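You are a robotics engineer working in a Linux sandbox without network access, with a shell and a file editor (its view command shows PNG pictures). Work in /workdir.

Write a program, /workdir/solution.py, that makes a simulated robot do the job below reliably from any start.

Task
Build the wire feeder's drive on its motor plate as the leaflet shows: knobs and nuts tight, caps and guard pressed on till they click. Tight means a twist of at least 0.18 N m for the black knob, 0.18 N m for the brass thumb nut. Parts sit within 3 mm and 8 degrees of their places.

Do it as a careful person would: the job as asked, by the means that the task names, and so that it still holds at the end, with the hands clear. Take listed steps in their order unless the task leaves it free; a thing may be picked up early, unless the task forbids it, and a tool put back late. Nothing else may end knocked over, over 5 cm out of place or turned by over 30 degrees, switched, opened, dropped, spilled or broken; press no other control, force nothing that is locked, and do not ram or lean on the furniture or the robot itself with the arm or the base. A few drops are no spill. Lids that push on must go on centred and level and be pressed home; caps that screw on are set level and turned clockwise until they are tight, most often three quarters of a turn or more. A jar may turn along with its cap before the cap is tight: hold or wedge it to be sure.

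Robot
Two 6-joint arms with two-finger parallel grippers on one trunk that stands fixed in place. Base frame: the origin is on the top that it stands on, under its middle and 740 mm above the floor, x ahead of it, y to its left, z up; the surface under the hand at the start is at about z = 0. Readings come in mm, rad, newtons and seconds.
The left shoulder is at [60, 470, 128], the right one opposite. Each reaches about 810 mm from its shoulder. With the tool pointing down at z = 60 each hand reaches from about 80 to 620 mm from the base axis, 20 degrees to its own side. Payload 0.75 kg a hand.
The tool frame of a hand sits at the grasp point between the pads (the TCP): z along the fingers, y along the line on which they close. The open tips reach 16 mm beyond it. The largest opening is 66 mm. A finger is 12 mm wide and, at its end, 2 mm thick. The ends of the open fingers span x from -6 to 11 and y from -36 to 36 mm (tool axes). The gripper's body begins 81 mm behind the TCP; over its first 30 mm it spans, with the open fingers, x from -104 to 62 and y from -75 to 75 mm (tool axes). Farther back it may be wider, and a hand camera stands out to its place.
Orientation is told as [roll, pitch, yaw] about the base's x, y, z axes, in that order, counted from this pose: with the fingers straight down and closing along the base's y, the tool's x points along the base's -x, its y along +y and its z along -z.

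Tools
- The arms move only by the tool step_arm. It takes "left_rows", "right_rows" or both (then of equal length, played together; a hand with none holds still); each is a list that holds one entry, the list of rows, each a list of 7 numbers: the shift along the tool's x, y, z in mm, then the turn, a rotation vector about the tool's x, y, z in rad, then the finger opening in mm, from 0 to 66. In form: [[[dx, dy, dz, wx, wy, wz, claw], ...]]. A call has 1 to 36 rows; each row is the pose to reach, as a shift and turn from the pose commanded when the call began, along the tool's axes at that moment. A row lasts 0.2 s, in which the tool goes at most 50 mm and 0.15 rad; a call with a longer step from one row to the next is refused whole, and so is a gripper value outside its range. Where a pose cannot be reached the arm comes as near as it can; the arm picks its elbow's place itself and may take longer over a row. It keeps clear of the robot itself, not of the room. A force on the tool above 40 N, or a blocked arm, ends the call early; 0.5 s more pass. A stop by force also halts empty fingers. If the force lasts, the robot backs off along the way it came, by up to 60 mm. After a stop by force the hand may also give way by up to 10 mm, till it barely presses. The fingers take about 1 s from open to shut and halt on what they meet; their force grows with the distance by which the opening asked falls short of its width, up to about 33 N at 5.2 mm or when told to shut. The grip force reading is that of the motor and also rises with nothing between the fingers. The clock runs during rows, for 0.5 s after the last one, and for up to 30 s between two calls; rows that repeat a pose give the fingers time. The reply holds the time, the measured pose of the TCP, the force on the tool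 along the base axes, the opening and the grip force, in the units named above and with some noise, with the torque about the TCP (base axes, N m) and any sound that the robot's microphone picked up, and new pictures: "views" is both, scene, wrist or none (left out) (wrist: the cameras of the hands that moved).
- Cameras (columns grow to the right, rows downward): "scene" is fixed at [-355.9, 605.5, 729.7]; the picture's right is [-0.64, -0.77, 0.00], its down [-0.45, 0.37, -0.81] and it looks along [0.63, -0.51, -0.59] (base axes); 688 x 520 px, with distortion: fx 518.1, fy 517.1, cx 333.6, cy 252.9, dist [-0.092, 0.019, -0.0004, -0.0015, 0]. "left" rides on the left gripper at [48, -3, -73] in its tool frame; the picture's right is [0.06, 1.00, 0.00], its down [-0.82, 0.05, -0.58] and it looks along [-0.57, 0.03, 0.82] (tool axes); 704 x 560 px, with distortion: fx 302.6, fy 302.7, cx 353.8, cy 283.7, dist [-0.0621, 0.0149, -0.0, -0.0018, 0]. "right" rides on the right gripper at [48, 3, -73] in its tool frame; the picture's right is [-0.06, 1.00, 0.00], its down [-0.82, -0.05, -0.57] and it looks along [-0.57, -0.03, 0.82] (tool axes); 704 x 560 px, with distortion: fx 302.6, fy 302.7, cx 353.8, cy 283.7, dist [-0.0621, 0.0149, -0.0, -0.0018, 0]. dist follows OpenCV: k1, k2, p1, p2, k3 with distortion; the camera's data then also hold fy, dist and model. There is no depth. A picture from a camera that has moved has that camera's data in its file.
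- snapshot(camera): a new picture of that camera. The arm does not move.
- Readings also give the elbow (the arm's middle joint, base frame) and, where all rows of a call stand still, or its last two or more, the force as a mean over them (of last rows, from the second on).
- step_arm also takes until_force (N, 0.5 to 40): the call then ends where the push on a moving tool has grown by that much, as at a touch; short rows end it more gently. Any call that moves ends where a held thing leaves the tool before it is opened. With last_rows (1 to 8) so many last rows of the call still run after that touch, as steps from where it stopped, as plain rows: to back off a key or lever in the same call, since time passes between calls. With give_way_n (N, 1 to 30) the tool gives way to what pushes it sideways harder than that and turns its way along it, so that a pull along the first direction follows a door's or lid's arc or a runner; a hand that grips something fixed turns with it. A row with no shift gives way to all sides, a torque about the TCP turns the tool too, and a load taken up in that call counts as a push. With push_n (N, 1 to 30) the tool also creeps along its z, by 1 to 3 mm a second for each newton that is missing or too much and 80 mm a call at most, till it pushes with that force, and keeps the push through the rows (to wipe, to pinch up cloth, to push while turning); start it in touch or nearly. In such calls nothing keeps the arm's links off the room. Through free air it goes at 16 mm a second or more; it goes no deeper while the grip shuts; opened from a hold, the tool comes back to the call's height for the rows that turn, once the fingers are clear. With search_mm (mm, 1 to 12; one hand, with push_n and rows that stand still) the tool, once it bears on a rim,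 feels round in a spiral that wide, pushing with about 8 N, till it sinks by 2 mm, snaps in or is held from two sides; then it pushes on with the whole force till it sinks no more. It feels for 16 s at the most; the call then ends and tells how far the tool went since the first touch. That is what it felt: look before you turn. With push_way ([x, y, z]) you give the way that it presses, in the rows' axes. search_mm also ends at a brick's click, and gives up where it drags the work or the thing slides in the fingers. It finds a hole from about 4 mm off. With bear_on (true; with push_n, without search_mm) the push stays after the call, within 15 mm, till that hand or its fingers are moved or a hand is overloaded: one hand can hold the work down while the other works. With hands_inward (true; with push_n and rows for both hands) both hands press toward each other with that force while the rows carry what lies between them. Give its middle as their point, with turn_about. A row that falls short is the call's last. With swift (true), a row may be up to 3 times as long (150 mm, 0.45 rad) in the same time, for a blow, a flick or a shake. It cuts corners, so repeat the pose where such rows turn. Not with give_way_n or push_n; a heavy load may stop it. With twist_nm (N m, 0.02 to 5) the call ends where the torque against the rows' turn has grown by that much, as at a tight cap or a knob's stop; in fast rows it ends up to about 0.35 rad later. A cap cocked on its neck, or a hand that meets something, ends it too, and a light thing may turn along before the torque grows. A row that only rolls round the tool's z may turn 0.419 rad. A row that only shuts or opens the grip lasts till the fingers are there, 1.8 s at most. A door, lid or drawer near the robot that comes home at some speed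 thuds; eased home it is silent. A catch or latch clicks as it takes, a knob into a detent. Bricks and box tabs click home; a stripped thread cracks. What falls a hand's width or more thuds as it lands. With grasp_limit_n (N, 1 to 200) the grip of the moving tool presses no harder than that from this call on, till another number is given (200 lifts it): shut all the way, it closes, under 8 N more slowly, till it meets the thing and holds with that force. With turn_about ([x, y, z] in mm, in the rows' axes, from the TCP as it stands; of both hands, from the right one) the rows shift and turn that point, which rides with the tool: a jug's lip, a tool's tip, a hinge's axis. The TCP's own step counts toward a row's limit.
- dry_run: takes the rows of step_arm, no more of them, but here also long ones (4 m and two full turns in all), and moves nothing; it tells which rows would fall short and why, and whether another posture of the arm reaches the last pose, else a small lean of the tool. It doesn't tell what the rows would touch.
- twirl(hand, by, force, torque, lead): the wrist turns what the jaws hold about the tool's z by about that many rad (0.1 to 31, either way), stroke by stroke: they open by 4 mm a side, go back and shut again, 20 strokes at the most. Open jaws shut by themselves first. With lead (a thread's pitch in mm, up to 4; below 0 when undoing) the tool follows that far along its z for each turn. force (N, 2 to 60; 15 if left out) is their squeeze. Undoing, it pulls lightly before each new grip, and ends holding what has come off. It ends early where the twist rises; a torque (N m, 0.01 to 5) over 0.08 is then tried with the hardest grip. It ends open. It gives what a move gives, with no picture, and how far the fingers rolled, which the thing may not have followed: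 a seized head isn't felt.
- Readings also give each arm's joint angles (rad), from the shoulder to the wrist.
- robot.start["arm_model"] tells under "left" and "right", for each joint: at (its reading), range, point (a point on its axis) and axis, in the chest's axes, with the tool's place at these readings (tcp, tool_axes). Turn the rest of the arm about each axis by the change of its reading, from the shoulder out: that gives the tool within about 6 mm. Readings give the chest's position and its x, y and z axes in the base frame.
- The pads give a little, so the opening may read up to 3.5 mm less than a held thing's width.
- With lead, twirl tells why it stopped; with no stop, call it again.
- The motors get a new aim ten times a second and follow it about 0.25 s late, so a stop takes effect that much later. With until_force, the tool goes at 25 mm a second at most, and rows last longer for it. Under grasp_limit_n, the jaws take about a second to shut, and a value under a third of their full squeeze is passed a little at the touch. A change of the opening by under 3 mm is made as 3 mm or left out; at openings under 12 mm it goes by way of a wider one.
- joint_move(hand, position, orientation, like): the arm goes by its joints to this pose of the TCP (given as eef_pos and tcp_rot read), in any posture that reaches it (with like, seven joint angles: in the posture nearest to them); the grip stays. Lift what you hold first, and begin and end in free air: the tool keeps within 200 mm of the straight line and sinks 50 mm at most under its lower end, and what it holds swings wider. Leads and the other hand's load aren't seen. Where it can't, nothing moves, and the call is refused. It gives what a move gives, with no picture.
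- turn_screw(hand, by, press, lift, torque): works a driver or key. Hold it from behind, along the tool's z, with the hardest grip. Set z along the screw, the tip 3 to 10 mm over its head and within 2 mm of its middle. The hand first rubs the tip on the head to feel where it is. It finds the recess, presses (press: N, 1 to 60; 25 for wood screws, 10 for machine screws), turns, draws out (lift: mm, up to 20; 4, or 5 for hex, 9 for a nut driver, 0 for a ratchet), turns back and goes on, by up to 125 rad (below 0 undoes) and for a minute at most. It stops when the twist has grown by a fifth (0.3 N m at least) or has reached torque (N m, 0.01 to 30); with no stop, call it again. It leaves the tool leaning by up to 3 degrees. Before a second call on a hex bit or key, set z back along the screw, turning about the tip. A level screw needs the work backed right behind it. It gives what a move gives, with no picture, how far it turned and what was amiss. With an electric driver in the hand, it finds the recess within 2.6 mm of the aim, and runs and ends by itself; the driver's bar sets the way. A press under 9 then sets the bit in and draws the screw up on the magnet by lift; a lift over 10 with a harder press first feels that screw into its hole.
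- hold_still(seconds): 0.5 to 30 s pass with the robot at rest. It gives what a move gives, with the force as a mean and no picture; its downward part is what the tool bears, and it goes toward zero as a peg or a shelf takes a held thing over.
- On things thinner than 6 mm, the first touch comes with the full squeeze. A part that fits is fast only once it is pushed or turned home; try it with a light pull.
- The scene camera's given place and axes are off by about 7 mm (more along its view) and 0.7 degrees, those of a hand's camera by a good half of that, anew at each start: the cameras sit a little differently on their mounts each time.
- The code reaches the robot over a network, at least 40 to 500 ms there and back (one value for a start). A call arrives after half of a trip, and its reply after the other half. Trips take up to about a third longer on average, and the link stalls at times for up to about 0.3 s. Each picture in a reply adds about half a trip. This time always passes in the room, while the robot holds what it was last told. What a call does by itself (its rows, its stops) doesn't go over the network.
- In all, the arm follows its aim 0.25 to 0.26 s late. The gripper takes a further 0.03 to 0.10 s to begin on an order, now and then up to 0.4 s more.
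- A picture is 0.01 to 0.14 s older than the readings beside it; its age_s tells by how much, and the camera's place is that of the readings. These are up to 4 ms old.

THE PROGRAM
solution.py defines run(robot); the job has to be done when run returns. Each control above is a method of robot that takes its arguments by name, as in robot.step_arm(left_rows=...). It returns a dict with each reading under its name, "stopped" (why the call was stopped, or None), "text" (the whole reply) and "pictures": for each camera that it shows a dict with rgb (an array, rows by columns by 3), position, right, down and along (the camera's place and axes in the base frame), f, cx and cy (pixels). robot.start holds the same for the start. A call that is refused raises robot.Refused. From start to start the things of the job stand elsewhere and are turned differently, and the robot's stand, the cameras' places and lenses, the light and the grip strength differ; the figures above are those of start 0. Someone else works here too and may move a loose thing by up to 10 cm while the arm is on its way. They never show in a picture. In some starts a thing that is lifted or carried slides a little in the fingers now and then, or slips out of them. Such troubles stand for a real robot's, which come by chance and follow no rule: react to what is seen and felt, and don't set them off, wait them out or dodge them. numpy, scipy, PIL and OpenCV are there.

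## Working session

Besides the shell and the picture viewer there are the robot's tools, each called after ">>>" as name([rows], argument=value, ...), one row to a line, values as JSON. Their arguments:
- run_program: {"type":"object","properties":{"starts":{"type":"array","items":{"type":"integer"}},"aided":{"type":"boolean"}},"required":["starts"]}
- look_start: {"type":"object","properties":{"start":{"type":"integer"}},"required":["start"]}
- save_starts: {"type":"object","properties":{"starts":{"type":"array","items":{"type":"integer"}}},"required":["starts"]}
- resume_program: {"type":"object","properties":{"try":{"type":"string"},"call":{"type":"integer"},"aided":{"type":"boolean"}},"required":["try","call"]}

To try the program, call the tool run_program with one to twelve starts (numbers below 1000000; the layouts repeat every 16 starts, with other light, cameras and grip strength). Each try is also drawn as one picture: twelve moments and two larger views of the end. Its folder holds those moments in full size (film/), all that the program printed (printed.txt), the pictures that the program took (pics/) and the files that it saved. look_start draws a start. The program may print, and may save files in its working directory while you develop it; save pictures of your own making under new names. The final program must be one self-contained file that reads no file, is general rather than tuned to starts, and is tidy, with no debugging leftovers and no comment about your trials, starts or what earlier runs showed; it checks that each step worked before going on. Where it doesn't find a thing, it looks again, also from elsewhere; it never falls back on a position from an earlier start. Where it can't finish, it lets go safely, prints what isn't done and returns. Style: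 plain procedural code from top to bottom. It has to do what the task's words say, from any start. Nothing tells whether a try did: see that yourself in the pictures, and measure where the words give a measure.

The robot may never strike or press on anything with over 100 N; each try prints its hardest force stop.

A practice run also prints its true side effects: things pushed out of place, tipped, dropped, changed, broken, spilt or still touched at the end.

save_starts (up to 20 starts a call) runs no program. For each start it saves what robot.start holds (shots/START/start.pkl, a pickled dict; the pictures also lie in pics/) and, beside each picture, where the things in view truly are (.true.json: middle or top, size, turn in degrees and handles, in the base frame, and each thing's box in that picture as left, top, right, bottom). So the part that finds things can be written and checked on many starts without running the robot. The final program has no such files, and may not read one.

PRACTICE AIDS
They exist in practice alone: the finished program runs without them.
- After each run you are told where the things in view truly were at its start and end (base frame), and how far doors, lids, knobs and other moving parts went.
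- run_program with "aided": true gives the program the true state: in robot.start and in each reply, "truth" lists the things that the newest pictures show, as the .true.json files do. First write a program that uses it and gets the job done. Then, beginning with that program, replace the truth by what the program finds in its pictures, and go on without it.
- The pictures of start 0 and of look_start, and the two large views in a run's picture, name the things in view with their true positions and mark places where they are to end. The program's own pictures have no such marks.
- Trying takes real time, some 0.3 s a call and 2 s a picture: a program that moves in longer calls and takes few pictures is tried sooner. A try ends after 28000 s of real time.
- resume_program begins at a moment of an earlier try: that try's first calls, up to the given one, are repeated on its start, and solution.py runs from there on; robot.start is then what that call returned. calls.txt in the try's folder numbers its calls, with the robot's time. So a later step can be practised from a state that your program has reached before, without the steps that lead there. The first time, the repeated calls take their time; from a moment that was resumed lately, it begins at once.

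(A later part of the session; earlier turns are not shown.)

```bash
cd /workdir && cat src/72_fasten.py src/75_plan.py src/90_main.py; cat dev/harness.py dev/core.py dev/ed.py dev/f.sh
```

```text
# ---------------------------------------------------------------- screwing on and pressing home

LEAD = 1.25 / (2 * np.pi)
ROLL_END = 2.8
# The twist to be read at rest: well over the 0.18 N m asked for, as the wrist's friction is read with it.
TIGHT = 0.3


def roll(hand, angle, step, rest=0, **options):
    """Sets the claw, then rolls the wrist (clockwise above 0). Returns whether it ran through, and how far it rolled."""
    before = joints_now(hand)[5]
    angles = np.r_[np.linspace(0, angle, 2 + int(abs(angle) / step)), np.full(rest, angle)]
    free = send(hand, np.outer(angles, (0, 0, 0, 0, 0, 1)), **options)
    say('  roll', angle, joints_now(hand)[5] - before, tool_now(hand)[:3, 3], read(hand, 'width'), 'M%.3f' % read(hand, 'moment')[2], read(hand, 'contact_force'))  # dev
    return free, joints_now(hand)[5] - before


def new_grip(hand, kind, place, wrist, within):
    """Opens, rolls the wrist to this angle, and brings the fingers to their grip on the part at this pose."""
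    hand["claw"] = kind["width"] + 12
    roll(hand, wrist - joints_now(hand)[5], 0.41)
    yaw = yaw_of(inverse(place) @ tool_now(hand) @ DOWN)
    settle(hand, place @ grasp_on(kind, yaw), within, 4)
    hand["claw"] = 0.0


def tighten(hand):
    """Turns on in small steps with the hardest grip, as long as that holds. True once the twist stays above TIGHT."""
    width, twist = set_claw(hand, 0, grasp_limit_n=200), 0.0
    for _ in range(12):
        if twist >= TIGHT or read(hand, "width") < width - 1.2 or not holding(hand):
            break
        step = 0.14 if twist < 0.12 else 0.07
        roll(hand, step, step, rest=2)
        twist = read(hand, "moment")[2]
    return twist >= TIGHT


def screw_on(hand, tool):
    """Turns the held part, which stands on its thread, till it is tight; tool is the pose with the part home."""
    kind, home = hand["held"]["kind"], tool @ hand["held"]["place"]
    left = tool_now(hand)[2, 3] - tool[2, 3]
    start = dict(push_n=4.0)
    for _ in range(14):
        free, turned = roll(hand, ROLL_END - joints_now(hand)[5], 0.41, twist_nm=0.12, grasp_limit_n=15, **start)
        start = {}
        left -= LEAD * turned
        if holding(hand) and (not free or left < -2):
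            new_grip(hand, kind, raised(home, max(left, 0) - 1), min(joints_now(hand)[5], 1.0), 1.0)
            if tighten(hand):
                return True
        if not holding(hand):
            return False
        new_grip(hand, kind, raised(home, max(left, 0)), -ROLL_END, 1.8)
    return False


def press_down(hand):
    """Pushes along the fingers till a click is heard."""
    for force in (24.0, 30.0):
        if "snap" not in hand["heard"]:
            send(hand, still(8), push_n=force)
            say('  press', tool_now(hand)[:3, 3], read(hand, 'contact_force'), hand['heard'])  # dev
    return "snap" in hand["heard"]


def press_with_tips(job, hand, kind, place):
    """Presses on the top of a part that stands at this pose, with the fingers shut."""
    yaw = yaw_of(inverse(place) @ tool_now(hand) @ DOWN)
    tool = place @ pose((*kind["grip"][:2], kind["height"])) @ upright(0, 0, 0, yaw) @ pose((-2, 0, -16))
    set_claw(hand, 0)
    if settle(hand, raised(tool, 6), 1.0, 4):
        touch_down(hand, tool)
        press_down(hand)
    back_off(hand, 30)
    set_claw(hand, OPEN)
    return "snap" in hand["heard"]


def fasten(job, hand, kind, tool):
    """Makes the held part fast on its seat as its kind calls for, and lets go. True if that was felt or heard."""
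    home = tool @ hand["held"]["place"]
    fast = screw_on(hand, tool) if kind in THREADED else kind not in PRESSED or press_down(hand)
    let_go(job, hand, kind)
    return fast or (kind in PRESSED and press_with_tips(job, hand, kind, home))


# ---------------------------------------------------------------- choosing the hand and the grasp

GOOD_ENOUGH = -4.5
LEANS = [[(0, 0)], [(pitch, roll) for pitch in (-0.2, 0, 0.2) for roll in (-0.1, 0, 0.1)],
         [(pitch, roll) for pitch in (-0.65, -0.4, 0.4, 0.65) for roll in (-0.1, 0, 0.1)]]


def ways_to_seat(job, seat):
    """All (rating, hand, grasp, pose on the plate) for this seat; for a round part the grasp's yaw is of no account."""
    kind, ways = seat["kind"], []
    for hand in job["hands"].values():
        for yaw in grasp_yaws(kind) if kind["keyed"] else [0.0]:
            grasp = grasp_on(kind, yaw)
            ways += [(rating, hand, grasp, place) for rating, place in seat_options(job, hand, seat, grasp)[:1]]
    best = max((way[0] for way in ways), default=0)
    return [way for way in ways if way[0] > best - 1.5]


def plan_direct(job, part, ways):
    """The best (rating, hand, grasp, pose on the plate) that takes the part from the table to its seat, or None."""
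    plans = []
    for rating, hand, grasp, place in ways:
        if part["kind"]["keyed"]:
            first = rate(hand, part["place"] @ grasp, part["kind"]["width"] + 10, obstacles(job, but=part), 7.0)
            plans += [] if first is None else [(rating + first, hand, grasp, place)]
        else:
            plans += [(rating + first, hand, other, place @ grasp @ inverse(other))
                      for first, other in pick_options(job, hand, part)[:1]]
    best = max(plans, key=lambda plan: plan[0], default=None)
    return best if best and best[0] > max(way[0] for way in ways) + GOOD_ENOUGH else None


def free_spots(job, kind, hands):
    """Places on the table with room for such a part that all these hands reach, best first."""
    spots = lattice(200, 440, 0, 20) + (280, 0, 0)
    reach = np.array([np.linalg.norm((spots - hand["shoulder"])[:, :2], axis=1) for hand in hands])
    within = (reach.max(0) < 570) & (reach.min(0) > 250)
    spots, reach = spots[within], reach.max(0)[within]
    room = np.full(len(spots), kind["size"] / 2 + 35)
    for shape, place in obstacles(job):
        points = carry(inverse(place), spots + (0, 0, 4))
        for body in shape["bodies"]:
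            if carry(place, body["corners"])[:, 2].min() < 45:
                under = np.c_[points[:, :2], np.clip(points[:, 2], *np.sort(body["corners"][:, 2])[[0, -1]])]
                room = np.minimum(room, (under @ body["planes"][:, :3].T + body["planes"][:, 3]).max(1))
    merit = room - 0.15 * np.maximum(reach, 480) - 0.01 * np.linalg.norm(spots - job["plate"][:3, 3], axis=1)
    return spots[np.argsort(-merit)]


def plan_spot(job, hand, kind, grasp, ways):
    """A pose on the table to which this hand can bring a part so held, and from which it can go to its seat."""
    things, plans = obstacles(job), []
    for spot in free_spots(job, kind, [hand, max(ways, key=lambda way: way[0])[1]])[:60:2]:
        for yaw in np.radians(np.arange(0, 360, 30)):
            place = flat(*spot, yaw) @ pose(-kind["middle"] * (1, 1, 0))
            rating = rate(hand, place @ grasp, kind["width"] + 10, things, 12.0)
            if rating is not None:
                plans.append((rating + clearance([(kind["shape"], place)], things, 15.0) - 15, place))
        if sum(rating > 0 for rating, _ in plans) > 10:
            break
    places = [place for _, place in sorted(plans, key=lambda plan: -plan[0])[:25]]
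    return next((place for place in places if plan_direct(job, dict(kind=kind, place=place), ways)), (places or [None])[0])


def plan_pick(job, part):
    """The hand and the grasp that take the part best, leaning if need be; both None if there is none."""
    picks = []
    for leans in LEANS:
        picks += [(rating, hand, grasp) for hand in job["hands"].values()
                  for rating, grasp in pick_options(job, hand, part, leans)[:1]]
        if picks and max(pick[0] for pick in picks) > GOOD_ENOUGH:
            break
    return max(picks, key=lambda pick: pick[0], default=(0, None, None))[1:]


def put_down(job, hand, ways):
    """Sets the held part down on a free spot of the table, from where one of these ways leads to its seat."""
    held = hand["held"]
    kind = held["kind"]
    for _ in range(3):
        place = plan_spot(job, hand, kind, inverse(held["place"]), ways) if holding(hand) else None
        if place is None or not travel(job, hand, raised(place, 50) @ inverse(held["place"])):
            continue
        view = look(hand)
        see_held(view)
        take_stock(job, view)
        tool = place @ inverse(held["place"])
        say('put_down', hand['name'], twist_of(place))  # dev
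        if clearance(hand_bodies(tool, kind["width"] + 10, held), obstacles(job), 3.0) < 2 or joint_room(hand, tool) < 0:
            continue
        if glide(hand, raised(tool, 14), 8.0) and holding(hand):
            touch_down(hand, raised(tool, -5), 5.0)
        if holding(hand):
            place = levelled(tool_now(hand) @ held["place"])
            let_go(job, hand, kind)
            job["loose"].append(dict(kind=kind, place=raised(place, -place[2, 3]), merit=1.0, clarity=0.0))
        return


# ---------------------------------------------------------------- the job

STATIONS = ((260, 60, 270, 0, -0.75), (380, 290, 300, 0, -0.25), (260, 300, 310, 0, 0), (100, 270, 310, 0, 0.12))
OTHER_STATIONS = ((420, 120, 220, 0, -0.3), (230, 40, 200, -1.2, 0), (160, 200, 200, -1.5, -0.1), (330, 500, 230, 0, 0),
                  (470, 420, 220, 0, -0.3))


def prepare(job):
    """Finds the plate, learns the arms' flaws from it and takes stock of the table. True if that worked."""
    hands = list(job["hands"].values())
    for hand in hands:
        note_sighting(job, view_of(hand, hand["reading"]["pictures"][hand["name"]]))
    calibrate(job)
    for hand in hands:
        stow(hand)
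    for hand in hands[::-1]:
        if find_plate(job, hand):
            break
        stow(hand)
    else:
        return False
    for hand in (hand, *(other for other in hands if other is not hand)):
        learnt = learn_arm(job, hand) or learn_arm(job, hand)
        stow(hand)
        if not learnt:
            return False
    views = list(survey(job, STATIONS))
    job["leaflet"] = spot_leaflet(views)
    for view in views:
        take_stock(job, view)
    say(twist_of(job['plate']), [surplus(job, k) for k in KINDS])  # dev
    clear_doubts(job, KINDS)
    say([surplus(job, k) for k in KINDS])  # dev
    return True


def look_at_seat(job, seat):
    """The pose on the plate of the part at this seat as a fresh picture shows it, or None."""
    view = view_spot(job, carry(job["plate"] @ seat["place"], (0, 0, seat["kind"]["height"])), 135.0)
    return examine(job, view, seat) if view else None


def note_on_plate(job, kind, place):
    job["loose"].append(dict(kind=kind, place=job["plate"] @ place, merit=1.0, clarity=9.0, checked=True))


def search(job, seat):
    """Looks for a missing part: where it was last, then all over the table. True once none of its kind is missing."""
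    kind = seat["kind"]

    def found():
        clear_doubts(job, (kind,))
        return surplus(job, kind) >= 0

    spot = job["last_seen"].get(kind["name"])
    say('search', kind['name'], spot)  # dev
    if spot is not None and np.linalg.norm((spot - carry(job["plate"], seat["place"][:3, 3]))[:2]) < 40:
        place = look_at_seat(job, seat)
        if place is not None:
            note_on_plate(job, kind, place)
            return True
    for distance in () if spot is None else (200.0, 300.0, 250.0):
        look_at(job, spot, distance)
        if found():
            return True
    for stations in (STATIONS, OTHER_STATIONS):
        for view in survey(job, stations):
            take_stock(job, view)
            if surplus(job, kind) >= 0 and found():
                return True
    return False


def fetch(job, seat):
    """Gets a part for this seat into a hand. Returns that hand and the pose on the plate to bring it to, or None."""
    kind = seat["kind"]
    for _ in range(12):
        clear_doubts(job, (kind,))
        if surplus(job, kind) < 0 and not search(job, seat):
            return None
        ways = ways_to_seat(job, seat)
        parts = sorted((part for part in job["loose"] if part["kind"] is kind), key=lambda part: -part["merit"])
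        parts = parts[:len(parts) - max(0, surplus(job, kind))]
        parts.sort(key=lambda part: -seat["side"] * part["place"][1, 3])
        parts = [part for part in parts if on_plate(part["place"])] or parts
        if not ways:
            return None
        for part in parts:
            plan = plan_direct(job, part, ways)
            if plan:
                _, hand, grasp, place = plan
                say('direct', hand['name'], plan[0], max(w[0] for w in ways))  # dev
                if pick(job, hand, part, grasp):
                    return hand, place
                break
        else:
            hand, grasp = plan_pick(job, parts[0])
            say('shift', hand and hand['name'])  # dev
            if hand is None:
                look_again(job, parts[0])
            elif pick(job, hand, parts[0], grasp):
                put_down(job, hand, ways)
                if holding(hand):
                    return None
    return None


def follow_arm(job, seat):
    """Moves the seat of a pressure roll or cap to where its arm's pin stands."""
    arm = next(part for part in job["mounted"] if part["kind"] is ARM and part["side"] == seat["side"])
    seat["place"] = flat(*carry(arm["place"], (ARM_LENGTH, 0, 0))[:2], seat["place"][2, 3])


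def mount(job, seat):
    """Puts a part in this seat and makes it fast. True once that was felt or heard, and seen."""
    kind = seat["kind"]
    if kind in (PRESSURE_ROLL, CAP):
        follow_arm(job, seat)
    for _ in range(7):
        fetched = fetch(job, seat)
        if not fetched:
            return False
        hand, place = fetched
        hand["heard"] = ""
        tool = insert(job, hand, place)
        if not holding(hand):
            continue
        if tool is None:
            say('not inserted')  # dev
            put_down(job, hand, ways_to_seat(job, seat))
            if holding(hand):
                return False
            continue
        fast = fasten(job, hand, kind, tool)
        job["last_seen"][kind["name"]] = tool[:3, 3] * (1, 1, 0)
        place = examine(job, look(hand), seat)
        if place is None or not at_home(seat, place):
            place = look_at_seat(job, seat)
        say('mounted?', kind['name'], fast, place is not None and at_home(seat, place))  # dev
        if place is not None and fast and at_home(seat, place):
            if kind is ARM or kind is KNOB:
                seat["place"] = flat(*seat["place"][:3, 3], yaw_of(place))
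            job["mounted"].append(seat)
            return True
        if place is not None:
            note_on_plate(job, kind, place)
    return False


def build(job):
    """Follows the leaflet. Returns the names of the parts that are not in their places."""
    seats = sum(leaflet_steps(), [])
    if prepare(job):
        dump(job)  # dev
        seats = seats[len(job['mounted']):]  # dev
        while seats and mount(job, seats[0]):
            seats.pop(0)
            dump(job)  # dev
    return [seat["kind"]["name"] for seat in seats]


def new_job(robot):
    last_seen = {}
    return dict(hands={name: new_hand(robot, name, last_seen) for name in ("left", "right")}, last_seen=last_seen,
                sightings=[], plate=np.eye(4), leaflet=None, loose=[], mounted=[], viewpoints=[])


def run(robot):
    job = new_job(robot)
    undone = build(job)
    for hand in job["hands"].values():
        park(job, hand)
    print("Not done: " + ", ".join(undone) if undone else "The drive is built.")


# ---- development harness (not part of the final program)
import pickle as _pickle, time as _time, traceback as _tb, types as _types
_LOG, _NOTES, _SAID = [], [], []
def note(*a, **k):
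    _NOTES.append((len(_LOG), a, k))
def say(*a):
    _SAID.append(' '.join(map(str, ['[%d]' % (len(_LOG) - 1 + globals().get('OFFSET', 0)), *[np.round(x, 2) if isinstance(x, (float, np.ndarray, np.floating)) else x for x in a]])).replace('np.float64', '').replace('array', ''))
def _strip(r):
    r = dict(r)
    if r.get('pictures'): r['pictures'] = {h: {k: (cv2.imencode('.png', v)[1] if k == 'rgb' else v) for k, v in p.items()} for h, p in r['pictures'].items()}
    return r
_run = run
def run(robot):
    np.set_printoptions(suppress=True, precision=2, linewidth=200)
    proxy = _types.SimpleNamespace(start=robot.start, Refused=robot.Refused)
    _LOG.append(('start', {}, _strip(robot.start)))
    def wrapped(name):
        def call(**kw):
            r = getattr(robot, name)(**kw)
            _LOG.append((name, kw, _strip(r)))
            if r.get('stopped'): say('STOPPED', name, str(r['stopped'])[:150].replace('the force on the tool changed by as much as was asked', 'touch').split('; the commanded')[0])
            more = [l[:250] for l in r['text'].split('\n') if not l.startswith(('left_', 'right_', 'chest', 't:')) and 'joints allow' not in l and l.strip()]
            more = [l for l in more if l[:100] != str(r.get('stopped'))[:100]]
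            if more: say('TEXT', more)
            return r
        return call
    for name in ('step_arm', 'snapshot', 'dry_run', 'twirl', 'hold_still', 'joint_move'):
        setattr(proxy, name, wrapped(name))
    t0 = _time.process_time()
    try:
        _run(proxy)
    except Exception:
        print(_tb.format_exc()[-1500:])
    print('cpu', round(_time.process_time() - t0), '|', '; '.join(l[:60] for l in _SAID if any(w in l for w in ('LOST', 'SLID', 'search', 'not inserted', 'False', 'blocked', 'thud', 'crack')))[:900])
    open('said.txt', 'w').write('\n'.join(_SAID) + '\n')
    _pickle.dump((_LOG, _NOTES), open('log.pkl', 'wb'))
def _plain(job):
    def part(p): return dict(p, kind=p['kind']['name'])
    return dict(plate=job['plate'], leaflet=job['leaflet'], loose=[part(p) for p in job['loose']], mounted=[part(p) for p in job['mounted']],
                hands={n: dict(flaws=h['flaws'], mount=h['mount'], claw=h['claw'], held=h['held'] and part(h['held'])) for n, h in job['hands'].items()})
def dump(job):
    note('state', _plain(job))
def restore(robot, state):
    note('offset', OFFSET)
    by = {k['name']: k for k in KINDS}
    def part(p): return dict(p, kind=by[p['kind']])
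    hands, last_seen = {}, {}
    for n, h in state['hands'].items():
        side = 1 if n == 'left' else -1
        hands[n] = dict(h, robot=robot, name=n, side=side, reading=robot.start, backed=np.zeros(6), heard='', last_seen=last_seen, shoulder=np.array([60.0, 470.0 * side, 128.0]), held=h['held'] and part(h['held']))
    return dict(hands=hands, last_seen=last_seen, sightings=[], viewpoints=[], plate=state['plate'], leaflet=state['leaflet'], loose=[part(p) for p in state['loose']], mounted=[part(p) for p in state['mounted']])
if 'STATE' in globals():
    def new_job(robot): return restore(robot, STATE)
    def prepare(job): return True
import glob, pickle, sys, time, json, types
def note(*a, **k): pass
def say(*a): print(*[np.round(x, 2) if isinstance(x, (float, np.ndarray, np.floating)) else x for x in a])
for _f in sorted(glob.glob('/workdir/src/[0-9]*.py')):
    exec(compile(open(_f).read(), _f, 'exec'))
from mont import mont, up
np.set_printoptions(suppress=True, precision=2, linewidth=170)
DEG=np.array([1,1,1,57.3,57.3,57.3])
def draw(view, items, box=None, s=3, blockers=(), pad=12):
    """items: list of (shape, place)"""
    E=[seen_edges(view,sh,pl,blockers) for sh,pl in items]
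    U=[pixels(view,carry(pl,e[0])) for (sh,pl),e in zip(items,E)]
    if box is None:
        a=np.vstack(U) if U else []; box=np.r_[a.min(0)-pad,a.max(0)+pad].astype(int) if len(a) else (0,0,704,560)
    x0,y0,x1,y1=max(box[0],0),max(box[1],0),box[2],box[3]
    if s>50: s=s/max(x1-x0,y1-y0)
    im=up(np.ascontiguousarray(np.clip(view['rgb'][y0:y1,x0:x1]*view.get('gain',1),0,255).astype(np.uint8)),s)
    for u,e in zip(U,E):
        for (x,y),w in zip(u,e[2]):
            cv2.circle(im,(int(round((x-x0+0.5)*s-0.5)),int(round((y-y0+0.5)*s-0.5))),1 if s>2.5 else 0,(255,0,255) if w>0.9 else (0,255,255),-1)
    return im
def load(run):
    d=glob.glob(f'/workdir/runs/*{run}*')[-1] if not run.startswith('/') else run
    LOG,NOTES=pickle.load(open(d+'/log.pkl','rb'))
    return LOG,NOTES
def full(r):
    r=dict(r)
    if r.get('pictures'): r['pictures']={h:{k:(cv2.imdecode(v,1) if k=='rgb' else v) for k,v in p.items()} for h,p in r['pictures'].items()}
    return r
def hands_of(LOG,flaws=None):
    rb=types.SimpleNamespace(start=full(LOG[0][2])); H={h:new_hand(rb,h,{}) for h in ('left','right')}
    for h in flaws or (): H[h]['flaws']=flaws[h]
    return H
def view_at(LOG,i,H):
    r=full(LOG[i][2]); h=[k for k in r['pictures'] if k!='scene'][0]; H[h]['reading']=r
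    return view_of(H[h],r['pictures'][h])
def offset_of(N): return ([a[1] for n,a,k in N if a[0]=='offset'] or [0])[0]
def pic(LOG,N,call):
    r=full(LOG[call-offset_of(N)][2]); p=list(r['pictures'].values())[0]['rgb']
    return np.clip(p*(165/max(np.percentile(p[:230],70),10)),0,255).astype(np.uint8)
def job_at(LOG,N,call):
    off=offset_of(N); S=[a[1] for n,a,k in N if a[0]=='state' and n-1+off<=call]; st=S[-1]
    by={k['name']:k for k in KINDS}
    H=hands_of(LOG,{h:st['hands'][h]['flaws'] for h in st['hands']})
    for h in H: H[h]['mount']=st['hands'][h]['mount']; H[h]['reading']=full(LOG[call-off][2])
    part=lambda p: dict(p,kind=by[p['kind']])
    return dict(hands=H,last_seen={},sightings=[],viewpoints=[],plate=st['plate'],leaflet=st['leaflet'],loose=[part(p) for p in st['loose']],mounted=[part(p) for p in st['mounted']])
def jv(LOG,N,call):
    job=job_at(LOG,N,call); return job,view_at(LOG,call-offset_of(N),job['hands'])
def sub(p,a,b):
    p='/workdir/src/'+p; s=open(p).read(); assert a in s,(p,a); open(p,'w').write(s.replace(a,b))
def cut(p,start,end,new):
    p='/workdir/src/'+p; s=open(p).read(); a=s.index(start); b=s.index(end,a) if end else len(s); open(p,'w').write(s[:a]+new+s[b:])
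#!/bin/bash
# f.sh RUN [first] [last]: short log
awk -F'[][]' -v a=${2:-0} -v b=${3:-99999} '$2>=a && $2<=b' /workdir/runs/$1*/said.txt | grep -v "  plate \[" | grep -v "roll -5" | grep -v "): touch$" | grep -v "since the first touch" | grep -v "] *width" | sed -E 's/  +/ /g; s/\[ /[/g; s/STOPPED step_arm stopped in row [0-9]+/STOP/; s/[()]//g; s/(\.[0-9])[0-9]/\1/g' | cut -c1-${W:-130}
```

```bash
cd /workdir && cat dev/t1.py dev/t2.py dev/drop.py dev/stiff.py dev/show.py dev/tru.py dev/tr.py dev/mont.py; nproc; free -g; du -sh runs
```

```text
from core import *
LOG,N=load('023_start9'); ims=[]
for c in (250,252,254):
    job,v=jv(LOG,N,c); seat=sum(leaflet_steps(),[])[7]
    p=examine(job,v,seat)
    back=inverse(camera_of(v)); plate,_=see_plate(job,v,fingers_in(v,1.5))
    bl=fingers_in(v,1.5)+[(join_shapes(assembly(job)),back@plate,-0.7)]
    ims.append(draw(v,[(seat['kind']['shape'],back@plate@seat['place'])],s=560,blockers=bl,pad=25))
for c in (390,394,398):
    job,v=jv(LOG,N,c); study(job,v)
    part=[p for p in job['loose'] if p['kind'] is ARM and p['place'][1,3]<0][0]
    f=fit_loose(v,ARM,part['place']); print({k:f[k] for k in ('merit','colour','support','shown')}, colour_peaks(v,ARM))
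    t=tints(v,v['free']); u=pixels(v,carry(inverse(v['camera'])@f['place'],[[0,8,22.8],[22,0,8.7],[45,8,9],[11,0,12]])).astype(int)
    print([ (round(l,2),round(b-r,2),round(b+r,2)) for l,r,b in t[u[:,1],u[:,0]].tolist()])
    ims.append(up(np.uint8(255*np.dstack([v['shares']['silver'],v['shares']['green'],v['shares']['dark']]))[100:300,300:500],2.8))
mont(ims,3,'/workdir/pics/t.png')
from core import *
ims=[]
for run in ('022','023_start3','023_start9'):
    LOG,N=load(run); r=full(LOG[0][2]); H=hands_of(LOG); v=dict(r['pictures']['scene']); cam=given_camera(v)
    for h in H.values():
        tool=read_tool(h); pl=inverse(cam)@tool
        a=pixels(v,carry(pl,np.vstack([PALM['corners'],[[0,0,30]]]))); box=np.r_[a.min(0)-10,a.max(0)+10].astype(int)
        x0,y0=max(box[0],0),max(box[1],0)
        im=np.clip(v['rgb'][y0:box[3],x0:box[2]].astype(float)*1.8,0,255).astype(np.uint8); s=620/max(im.shape[:2]); im=up(im,s)
        for p in pixels(v,carry(pl,PALM['points'])): cv2.circle(im,(int((p[0]-x0)*s),int((p[1]-y0)*s)),1,(255,0,255),-1)
        ims.append(im)
mont(ims,3,'/workdir/pics/t.png')
def build(job):
    rng = np.random.default_rng(1)
    order = sorted(job['loose'], key=lambda p: -p['place'][1, 3])
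    for first in order:
        near = [p for p in job['loose'] if p['kind'] is first['kind'] and not p.get('done')]
        if not near: continue
        part = min(near, key=lambda p: np.linalg.norm(middle_of(p) - middle_of(first)))
        if np.linalg.norm(middle_of(part) - middle_of(first)) > 12: continue
        hand, grasp = plan_pick(job, part)
        if not hand or not pick(job, hand, part, grasp): continue
        here = tool_now(hand)
        way = unit((np.array([300, 330 * hand['side'], 0]) - here[:3, 3]) * (1, 1, 0))
        height = rng.uniform(70, 120)
        go(hand, pose(-way * 60 + (0, 0, height)) @ here)
        local = tool_now(hand)[:3, :3].T @ way
        rows = [[*(local * 40 * k), 0, 0, 0, 0.0 if k < 3 else 66.0] for k in range(1, 5)]
        hand['reading'] = hand['robot'].step_arm(**{hand['name'] + '_rows': [[list(map(float, r)) for r in rows]]})
        hand['held'] = None; hand['claw'] = OPEN
        say('dropped', first['kind']['name'], height, here[:3, 3], way)
        view = view_spot(job, here[:3, 3] * (1, 1, 0) + 40 * way, 200.0)
    views = list(survey(job, STATIONS))
    dump(job)
    return []
def build(job):
    for hand in job['hands'].values():
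        clear_way(job, hand)
        spot = carry(job['plate'], (ARM_POST[0], hand['side'] * ARM_POST[1], 25 + 16))
        tool = upright(*spot, -0.6 * hand['side'])
        hand['claw'] = 30
        travel(job, hand, raised(tool, 30)); settle(hand, raised(tool, 20), 1.0, 4); glide(hand, tool)
        set_claw(hand, 0)
        def rep(tag): say(tag, tool_now(hand)[:3, 3], read(hand, 'contact_force'), read(hand, 'moment'), hand['reading']['t'])
        rep('grip')
        for axis, size in ((0, 6), (1, 6), (2, 4), (3, 0.03), (4, 0.03)):
            for k in (1, 1, -1, -1, -1, -1, 1, 1):
                send(hand, [np.eye(6)[axis] * size * k] * 3); note('K', hand['name'], axis, size * k); rep('K%d' % axis)
        for off in ((12, 12, 0), (-12, 0, 6)):
            send(hand, [np.r_[off, 0, 0, 0]] * 3); rep('off')
            send(hand, still(5), give_way_n=1.0); rep('gave')
            send(hand, still(10), give_way_n=1.0); rep('gave')
        send(hand, still(8), push_n=15.0); rep('push')
        send(hand, still(5), give_way_n=1.0); rep('gave')
        set_claw(hand, 30); rep('open')
        back_off(hand, 40); rep('back')
    return []
from core import *
LOG,N=load(sys.argv[1]); calls=list(map(int,sys.argv[2].split(',')))
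box=list(map(int,sys.argv[3].split(','))) if len(sys.argv)>3 else (0,0,704,560); s=float(sys.argv[4]) if len(sys.argv)>4 else 1
ims=[up(pic(LOG,N,c)[box[1]:box[3],box[0]:box[2]],s) for c in calls]
mont(ims,max(1,min(len(ims),2100//ims[0].shape[1])),'/workdir/pics/t.png',calls)
from core import *
LOG,N=load(sys.argv[1]); off=offset_of(N)
for c in map(int,sys.argv[3].split(',')):
    print(c,[(t['centre'],t['yaw'],t['tilt']) for t in LOG[c-off][2].get('truth',[]) if sys.argv[2] in t['name']])
from core import *
LOG,N=load(sys.argv[1]); off=offset_of(N); h=sys.argv[2]
S=[a[1] for n,a,k in N if a[0]=='state'][0]
hand=dict(S['hands'][h],name=h,shoulder=np.array([60,470*(1 if h=='left' else -1),128.]))
for c in range(int(sys.argv[3]),int(sys.argv[4])+1):
    name,kw,r=LOG[c-off]; hand['reading']=r
    rows=kw.get(h+'_rows',[[]])[0]
    print(c,name[:4],len(rows),np.array(rows[-1]) if rows else '',{k:v for k,v in kw.items() if 'rows' not in k},'->',tool_now(hand)[:3,3],read(hand,'width'),read(hand,'contact_force'),r['t'],str(r['stopped'] or '')[:20],r.get('heard',''))
import numpy as np, cv2
from PIL import Image
def mont(imgs, cols, out, labels=None):
    h=max(i.shape[0] for i in imgs); w=max(i.shape[1] for i in imgs)
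    rows=(len(imgs)+cols-1)//cols
    M=np.zeros((rows*h,cols*w,3),np.uint8)
    for k,i in enumerate(imgs):
        if i.ndim==2: i=np.dstack([i]*3)
        i=np.ascontiguousarray(i).astype(np.uint8)
        if labels is not None:
            i=i.copy(); cv2.putText(i,str(labels[k]),(3,14),0,0.45,(0,0,0),3); cv2.putText(i,str(labels[k]),(3,14),0,0.45,(255,255,0),1)
        M[(k//cols)*h:(k//cols)*h+i.shape[0],(k%cols)*w:(k%cols)*w+i.shape[1]]=i
    Image.fromarray(M).save(out)
def up(i,s): return cv2.resize(i,None,fx=s,fy=s,interpolation=cv2.INTER_CUBIC)
2
               total        used        free      shared  buff/cache   available
Mem:               3           0           3           0           0           3
Swap:              0           0           0
1.6G	runs
```

```bash
cd /workdir && W=150 dev/f.sh 023_start9 | head -150
```

```text
[60] [267.1 -99.2 50. 0. 0. -0.0] [0, 0, 0, 0, 0, 0, 0, 0, 0, 0, 0, 0]
[63] look_at left [41.1 75.5 13.1] ['blue inlet guide', [39.0, 76.0], 0.6]
[63] [0, 0, 0, 0, 0, 0, 0, 0, 0, 0, 0, 0]
[63] direct right 0.9 0.4
[66] pick white gear right [134.2 -145.5 10.3] [[134.4, -143.2, 10.9], 0.7]
[69] at grip [-0.6 0.5 0.0] 0.4
[73] held [0.0, -0.0, -0.1, -0.1, -0.5, -0.0] 0.3 0.4
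[73] slid? [-0.1, 0.0, 0.2, -0.3, -0.5, -0.0] 0.3 
[73] offset [-1.1 -0.5 43.8 0.2 -0.0 -0.3]
[77] lined [0.3 -0.3 41.4]
[78] down [0.3 -0.0 0.5] [-0.1, 0.5, 3.5]
[79] held [-0.2, 0.1, 0.5, -0.1, -0.3, 0.0] 0.3 0.4
[79] slid? [-0.3, -0.0, 0.8, -0.7, -0.5, 0.0] 0.3 
[79] offset [0.0 0.3 -0.2 0.5 0.3 -0.4]
[82] examine white gear [-0.1, 0.1, -0.1, -0.8, -0.6, -0.0, 0.3] [-0.1, -0.1, 0.8, -0.7, -0.6, -0.0, 0.3]
[82] mounted? white gear True True
[82] shift left
[85] pick white gear left [387.9 345.1 9.7] [[388.5, 346.8, 12.0], 0.6]
[88] at grip [-0.2 -0.5 0.6] 0.4
[91] held [-0.0, 0.2, 0.5, 0.1, -0.7, 0.0] 0.3 0.4
[91] slid? [-0.1, 0.3, 0.7, 0.2, -0.7, 0.0] 0.3 
[91] put_down left [140. 20. 0. 0. 0. -1.0]
[93] down [0.8 1.2 4.9 ] [-0.6, 2.5, -0.7]
[95] direct right 0.9 0.5
[98] pick white gear right [140.8 21.5 11. ] [[140.9, 23.3, 11.5], 0.7]
[102] at grip [-0.2 0.2 -1.0] 0.4
[106] held [0.0, -0.0, -0.4, -0.1, -0.2, 0.0] 0.3 0.4
[106] slid? [-0.1, 0.0, -0.3, -0.2, -0.3, 0.0] 0.3 
[106] offset [-0. -0.8 43.1 0.1 0.4 -0.2]
[107] lined [-0.0 0.3 40.9]
[108] down [-0.1 0.3 0.7 ] [-0.1, -1.1, 1.5]
[109] held [-0.3, 0.0, 0.4, 0.1, -0.7, 0.0] 0.3 0.4
[109] slid? [-0.2, 0.1, 0.1, 0.3, -1.6, 0.0] 0.3 
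[109] offset [-0.5 0.1 -0.0 0.3 0.5 -0.3]
[112] examine white gear [-0.1, 0.3, 0.6, -0.9, -0.3, 0.0, 0.3] [-0.2, 0.2, 1.0, -0.9, -0.3, 0.0, 0.3]
[112] mounted? white gear True True
[112] shift left
[115] pick brass pinion left [208.7 285.4 9.2] [[205.6, 282.2, 10.7], 0.7]
[118] at grip [-0.6 0.4 -0.8] 0.5
[121] held [-0.1, 0.2, 0.3, -0.1, -0.7, 0.0] 0.5 0.5
[121] put_down left [140. 0. 0. 0. 0. -0.5]
[123] down [0.0 -1.6 6.8] [1.0, -1.8, 0.8]
[125] direct right -0.7 -1.2
[128] pick brass pinion right [139.9 -1.6 10. ] [[139.8, -0.4 , 10.5], 0.8]
[132] at grip [-1.7 -0.6 -1.3] 0.4
[136] held [0.0, 0.0, 0.0, -0.0, -1.3, -0.0] 0.3 0.4
[136] slid? [0.6, 0.0, -7.8, -0.1, -32.7, -0.0] 0.3 
[136] offset [-0.4 0.9 28.9 0.9 0.4 -0.1]
[138] lined [-0.2 -0.3 27.2]
[139] down [-0.1 0.1 -0.0] [0.4, -0.9, 2.5]
[140] held [-0.0, -0.1, -0.3, -0.0, 0.0, 0.0] 0.4 0.4
[140] offset [0.1 0.3 0.4 0.2 -0.0 -0.5]
[143] examine brass pinion [0.1, 0.0, 0.8, -0.1, -0.0, 0.0, 0.4] [0.1, -0.2, 1.6, 0.2, 0.1, 0.0, 0.4]
[143] mounted? brass pinion True True
[143] direct right 0.8 0.4
[145] pick black middle guide right [328.4 -520.2 13.0] [[330.1, -518.2, 13.2], 1.0]
[148] at grip [0.6 -0.2 0.0] 0.7
[152] held [0.1, -0.1, 0.3, -0.0, -0.0, -0.2] 0.5 0.7
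[152] slid? [-0.1, -0.1, 0.6, 0.1, -0.0, -0.1] 0.5 
[152] offset [-1.8 -0.5 18.6 -0.0 0.1 -0.2]
[154] lined [-0.3 0.1 17.0]
[155] down [-0.4 0.3 0.1] [-0.6, -0.4, 2.9]
[156] held [-0.0, -0.0, 0.1, -0.2, 0.2, -0.3] 0.5 0.7
[156] slid? [-0.1, -0.1, 0.2, -0.6, 0.3, -0.4] 0.5 
[156] offset [0.5 0.3 -0.2 -0.2 0.0 0.1]
[159] examine black middle guide [0.1, 0.1, -0.3, -0.1, 0.4, -0.4, 0.5] [-0.1, 0.0, 0.9, -0.3, -0.1, -0.5, 0.5]
[159] mounted? black middle guide True True
[159] shift left
[162] pick blue inlet guide left [38.7 75.5 13.1] [[39.4, 76.6, 13.4], 0.7]
[165] at grip [-0.0 -0.0 -1.2] 0.7
[168] held [-0.0, 0.2, 0.4, 0.2, -0.2, 0.4] 0.7 0.7
[168] put_down left [121.0 60.6 0. -0. -0. -2.6]
[170] down [-1.1 -0.5 5.8] [-0.3, -0.7, 2.7]
[172] direct right 0.7 0.4
[175] pick blue inlet guide right [118.7 59.2 13.4] [[119.6, 59.7, 13.5 ], 0.7]
[178] at grip [-0.3 -0.2 -0.8] 0.7
[182] held [0.1, 0.0, 0.0, -0.1, 0.5, 0.1] 0.6 0.7
[182] slid? [0.1, 0.0, 0.1, -0.3, 0.3, 0.1] 0.6 
[182] offset [0.1 -0.6 13.9 -0.6 -0.6 -0.1]
[183] lined [0.1 -0.0 12.5 ]
[184] down [0.0 0.6 -1.1] [0.4, 0.5, 4.2]
[185] held [0.1, 0.0, -0.1, -0.0, -0.1, 0.0] 0.6 0.7
[185] offset [-0.6 0.2 -1.0 0.8 0.4 0.2 ]
[188] examine blue inlet guide [0.0, 0.0, -0.6, 0.2, -0.2, 0.4, 0.6] [0.2, -0.0, 0.2, 0.1, -0.1, 0.5, 0.6]
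[188] mounted? blue inlet guide True True
[188] direct right 0.7 0.4
[190] pick brass outlet guide right [202.2 -309.8 12.4] [[202.1, -308.0, 13.1], 0.7]
[193] at grip [-0.3 0.8 1.5] 0.5
[197] held [-0.1, -0.2, 0.8, -0.2, 0.6, -0.4] 0.6 0.5
[197] offset [-1.6 -0. 14.9 0.1 0.3 0.4]
[198] lined [0.1 -0.5 12.8]
[199] down [0.2 -0.8 0.0] [-1.5, -0.9, 4.2]
[200] held [0.0, 0.0, 0.1, -0.2, -0.1, 0.2] 0.5 0.5
[200] offset [-0.9 -0.3 -0.3 0.2 -0.1 -0.1]
[203] examine brass outlet guide [0.1, -0.2, 0.5, 0.3, 0.0, -0.6, 0.4] [-0.1, -0.2, 1.1, 0.3, -0.1, -0.7, 0.4]
[203] mounted? brass outlet guide True True
[203] direct right 0.3 0.2
[205] pick yellow drive roll right [363.7 9.2 4.4] [[366.7, 10.7, 6.3], 0.8]
[208] at grip [-0.9 1.3 -3.3] 0.7
[211] at grip [-1.3 -0.0 -0.9] 0.8
[216] held [0.1, -0.0, -0.2, 0.0, 0.6, 0.0] 0.7 0.8
[216] slid? [0.2, -0.0, -0.2, 0.2, 0.8, 0.0] 0.7 
[216] offset [-0.7 -0.6 32.7 -0.0 0.7 0.3]
[217] lined [0.1 -0.2 31.2]
[218] down [0.3 0.5 -0.1] [-0.2, 0.2, 4.1]
[219] held [0.1, -0.0, -0.2, -0.0, 0.6, 0.0] 0.6 0.8
[219] slid? [0.0, -0.0, -0.0, -0.0, 0.3, 0.0] 0.6 
[219] offset [0.2 -0.6 -0.2 0.1 0.3 0.0]
[222] examine yellow drive roll [0.5, 0.5, -0.7, -0.3, 0.3, -0.0, 0.7] [0.5, 0.4, -0.4, -0.5, 0.2, -0.0, 0.7]
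[222] mounted? yellow drive roll True True
[222] shift right
[224] pick yellow drive roll right [212.3 -451.7 6. ] [[212.3, -452. , 3.7], 0.9]
[227] at grip [-0.1 -0.0 -0.4] 0.8
[231] held [-0.1, -0.1, 0.2, -0.3, 0.7, -0.0] 0.6 0.8
[231] slid? [-0.1, -0.0, 0.3, -1.4, 0.7, -0.1] 0.6 
[231] put_down right [140. -100. 0. 0. 0. 2.0]
[233] down [1.7 -0.1 5.1] [0.5, 1.5, 2.0]
[235] direct right 0.7 0.2
[237] pick yellow drive roll right [141.7 -100.1 6. ] [[142.7, -100.0, 5.0], 0.8]
[240] at grip [0.4 1.5 -1.8 ] 0.7
[244] held [-0.1, -0.0, 0.1, 0.0, -0.1, -0.0] 0.6 0.7
[244] slid? [-0.0, -0.1, 0.0, 0.3, 0.2, -0.0] 0.6 
[244] offset [0.0 0.2 33.3 -0.0 0.4 -0.0]
[244] lined [-0.1 -0.0 33.3 ]
[245] down [-0.8 -0.3 6.4] [0.0, -0.2, -1.2]
[246] felt [-2. -0.2 -1.3] [12.5, 7.4, 7.7]
[247] held [0.0, -0.0, -0.8, -0.2, 0.8, -0.0] 0.6 0.7
[247] slid? [0.1, 0.0, -0.9, -0.6, 0.9, -0.0] 0.6 
[247] offset [0.5 1.1 -0.4 -1.4 0.9 -1.3]
[250] examine yellow drive roll [0.5, -0.6, -1.7, 0.4, 0.8, -0.0, 0.3] [0.3, -0.1, 5.5, 0.6, 0.1, 0.0, 0.3]
[252] examine yellow drive roll [0.3, 0.2, -1.2, -0.6, 0.2, -0.0, 0.3] [0.3, -0.1, 0.4, -0.3, 0.3, -0.0, 0.2]
[252] mounted? yellow drive roll True False
[252] search yellow drive roll [256.4 -130.1 0. ]
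[254] examine yellow drive roll [0.6, 0.2, 2.3, -1.1, 0.1, 0.0, 0.3] [-0.9, -0.7, 3.5, 0.6, -0.2, 0.0, 0.4]
[254] direct right 0.6 0.2
[258] at grip [-0.8 0.8 0.3 ] 0.4
[262] held [0.1, 0.1, 1.0, 0.1, -2.0, 0.0] 0.4 0.4
[262] offset [-0.8 1.1 32.9 1.7 -0.4 0.3]
[265] lined [-0.1 -0.4 31.0]
[266] down [-1.3 -0.1 2.8] [-0.6, -0.7, -2.2]
[267] STOP right hand: it sank and bears again, or is held from two sides
[267] felt [-0.2 0.6 -3.1] [0.4, 0.5, 2.9]
[268] held [0.5, -0.0, -2.0, -0.0, -0.1, -0.0] 0.6 0.4
[268] offset [0.3 0.1 -0.9 0.8 0.3 -0.0]
[271] examine yellow drive roll [0.3, 0.4, -1.3, 0.5, 0.3, 0.0, 0.6] [0.3, 0.2, -0.6, 0.5, 0.2, 0.0, 0.6]
[271] mounted? yellow drive roll True True
[271] direct right 0.9 0.4
[273] pick black knob right [403.4 -208.3 13.7] [[404.6, -204.5, 13.9], 1.0]
[276] at grip [0.3 1.2 -0.4] 0.7
[280] held [-0.0, 0.1, 0.4, 0.1, -1.1, -0.4] 0.6 0.7
```

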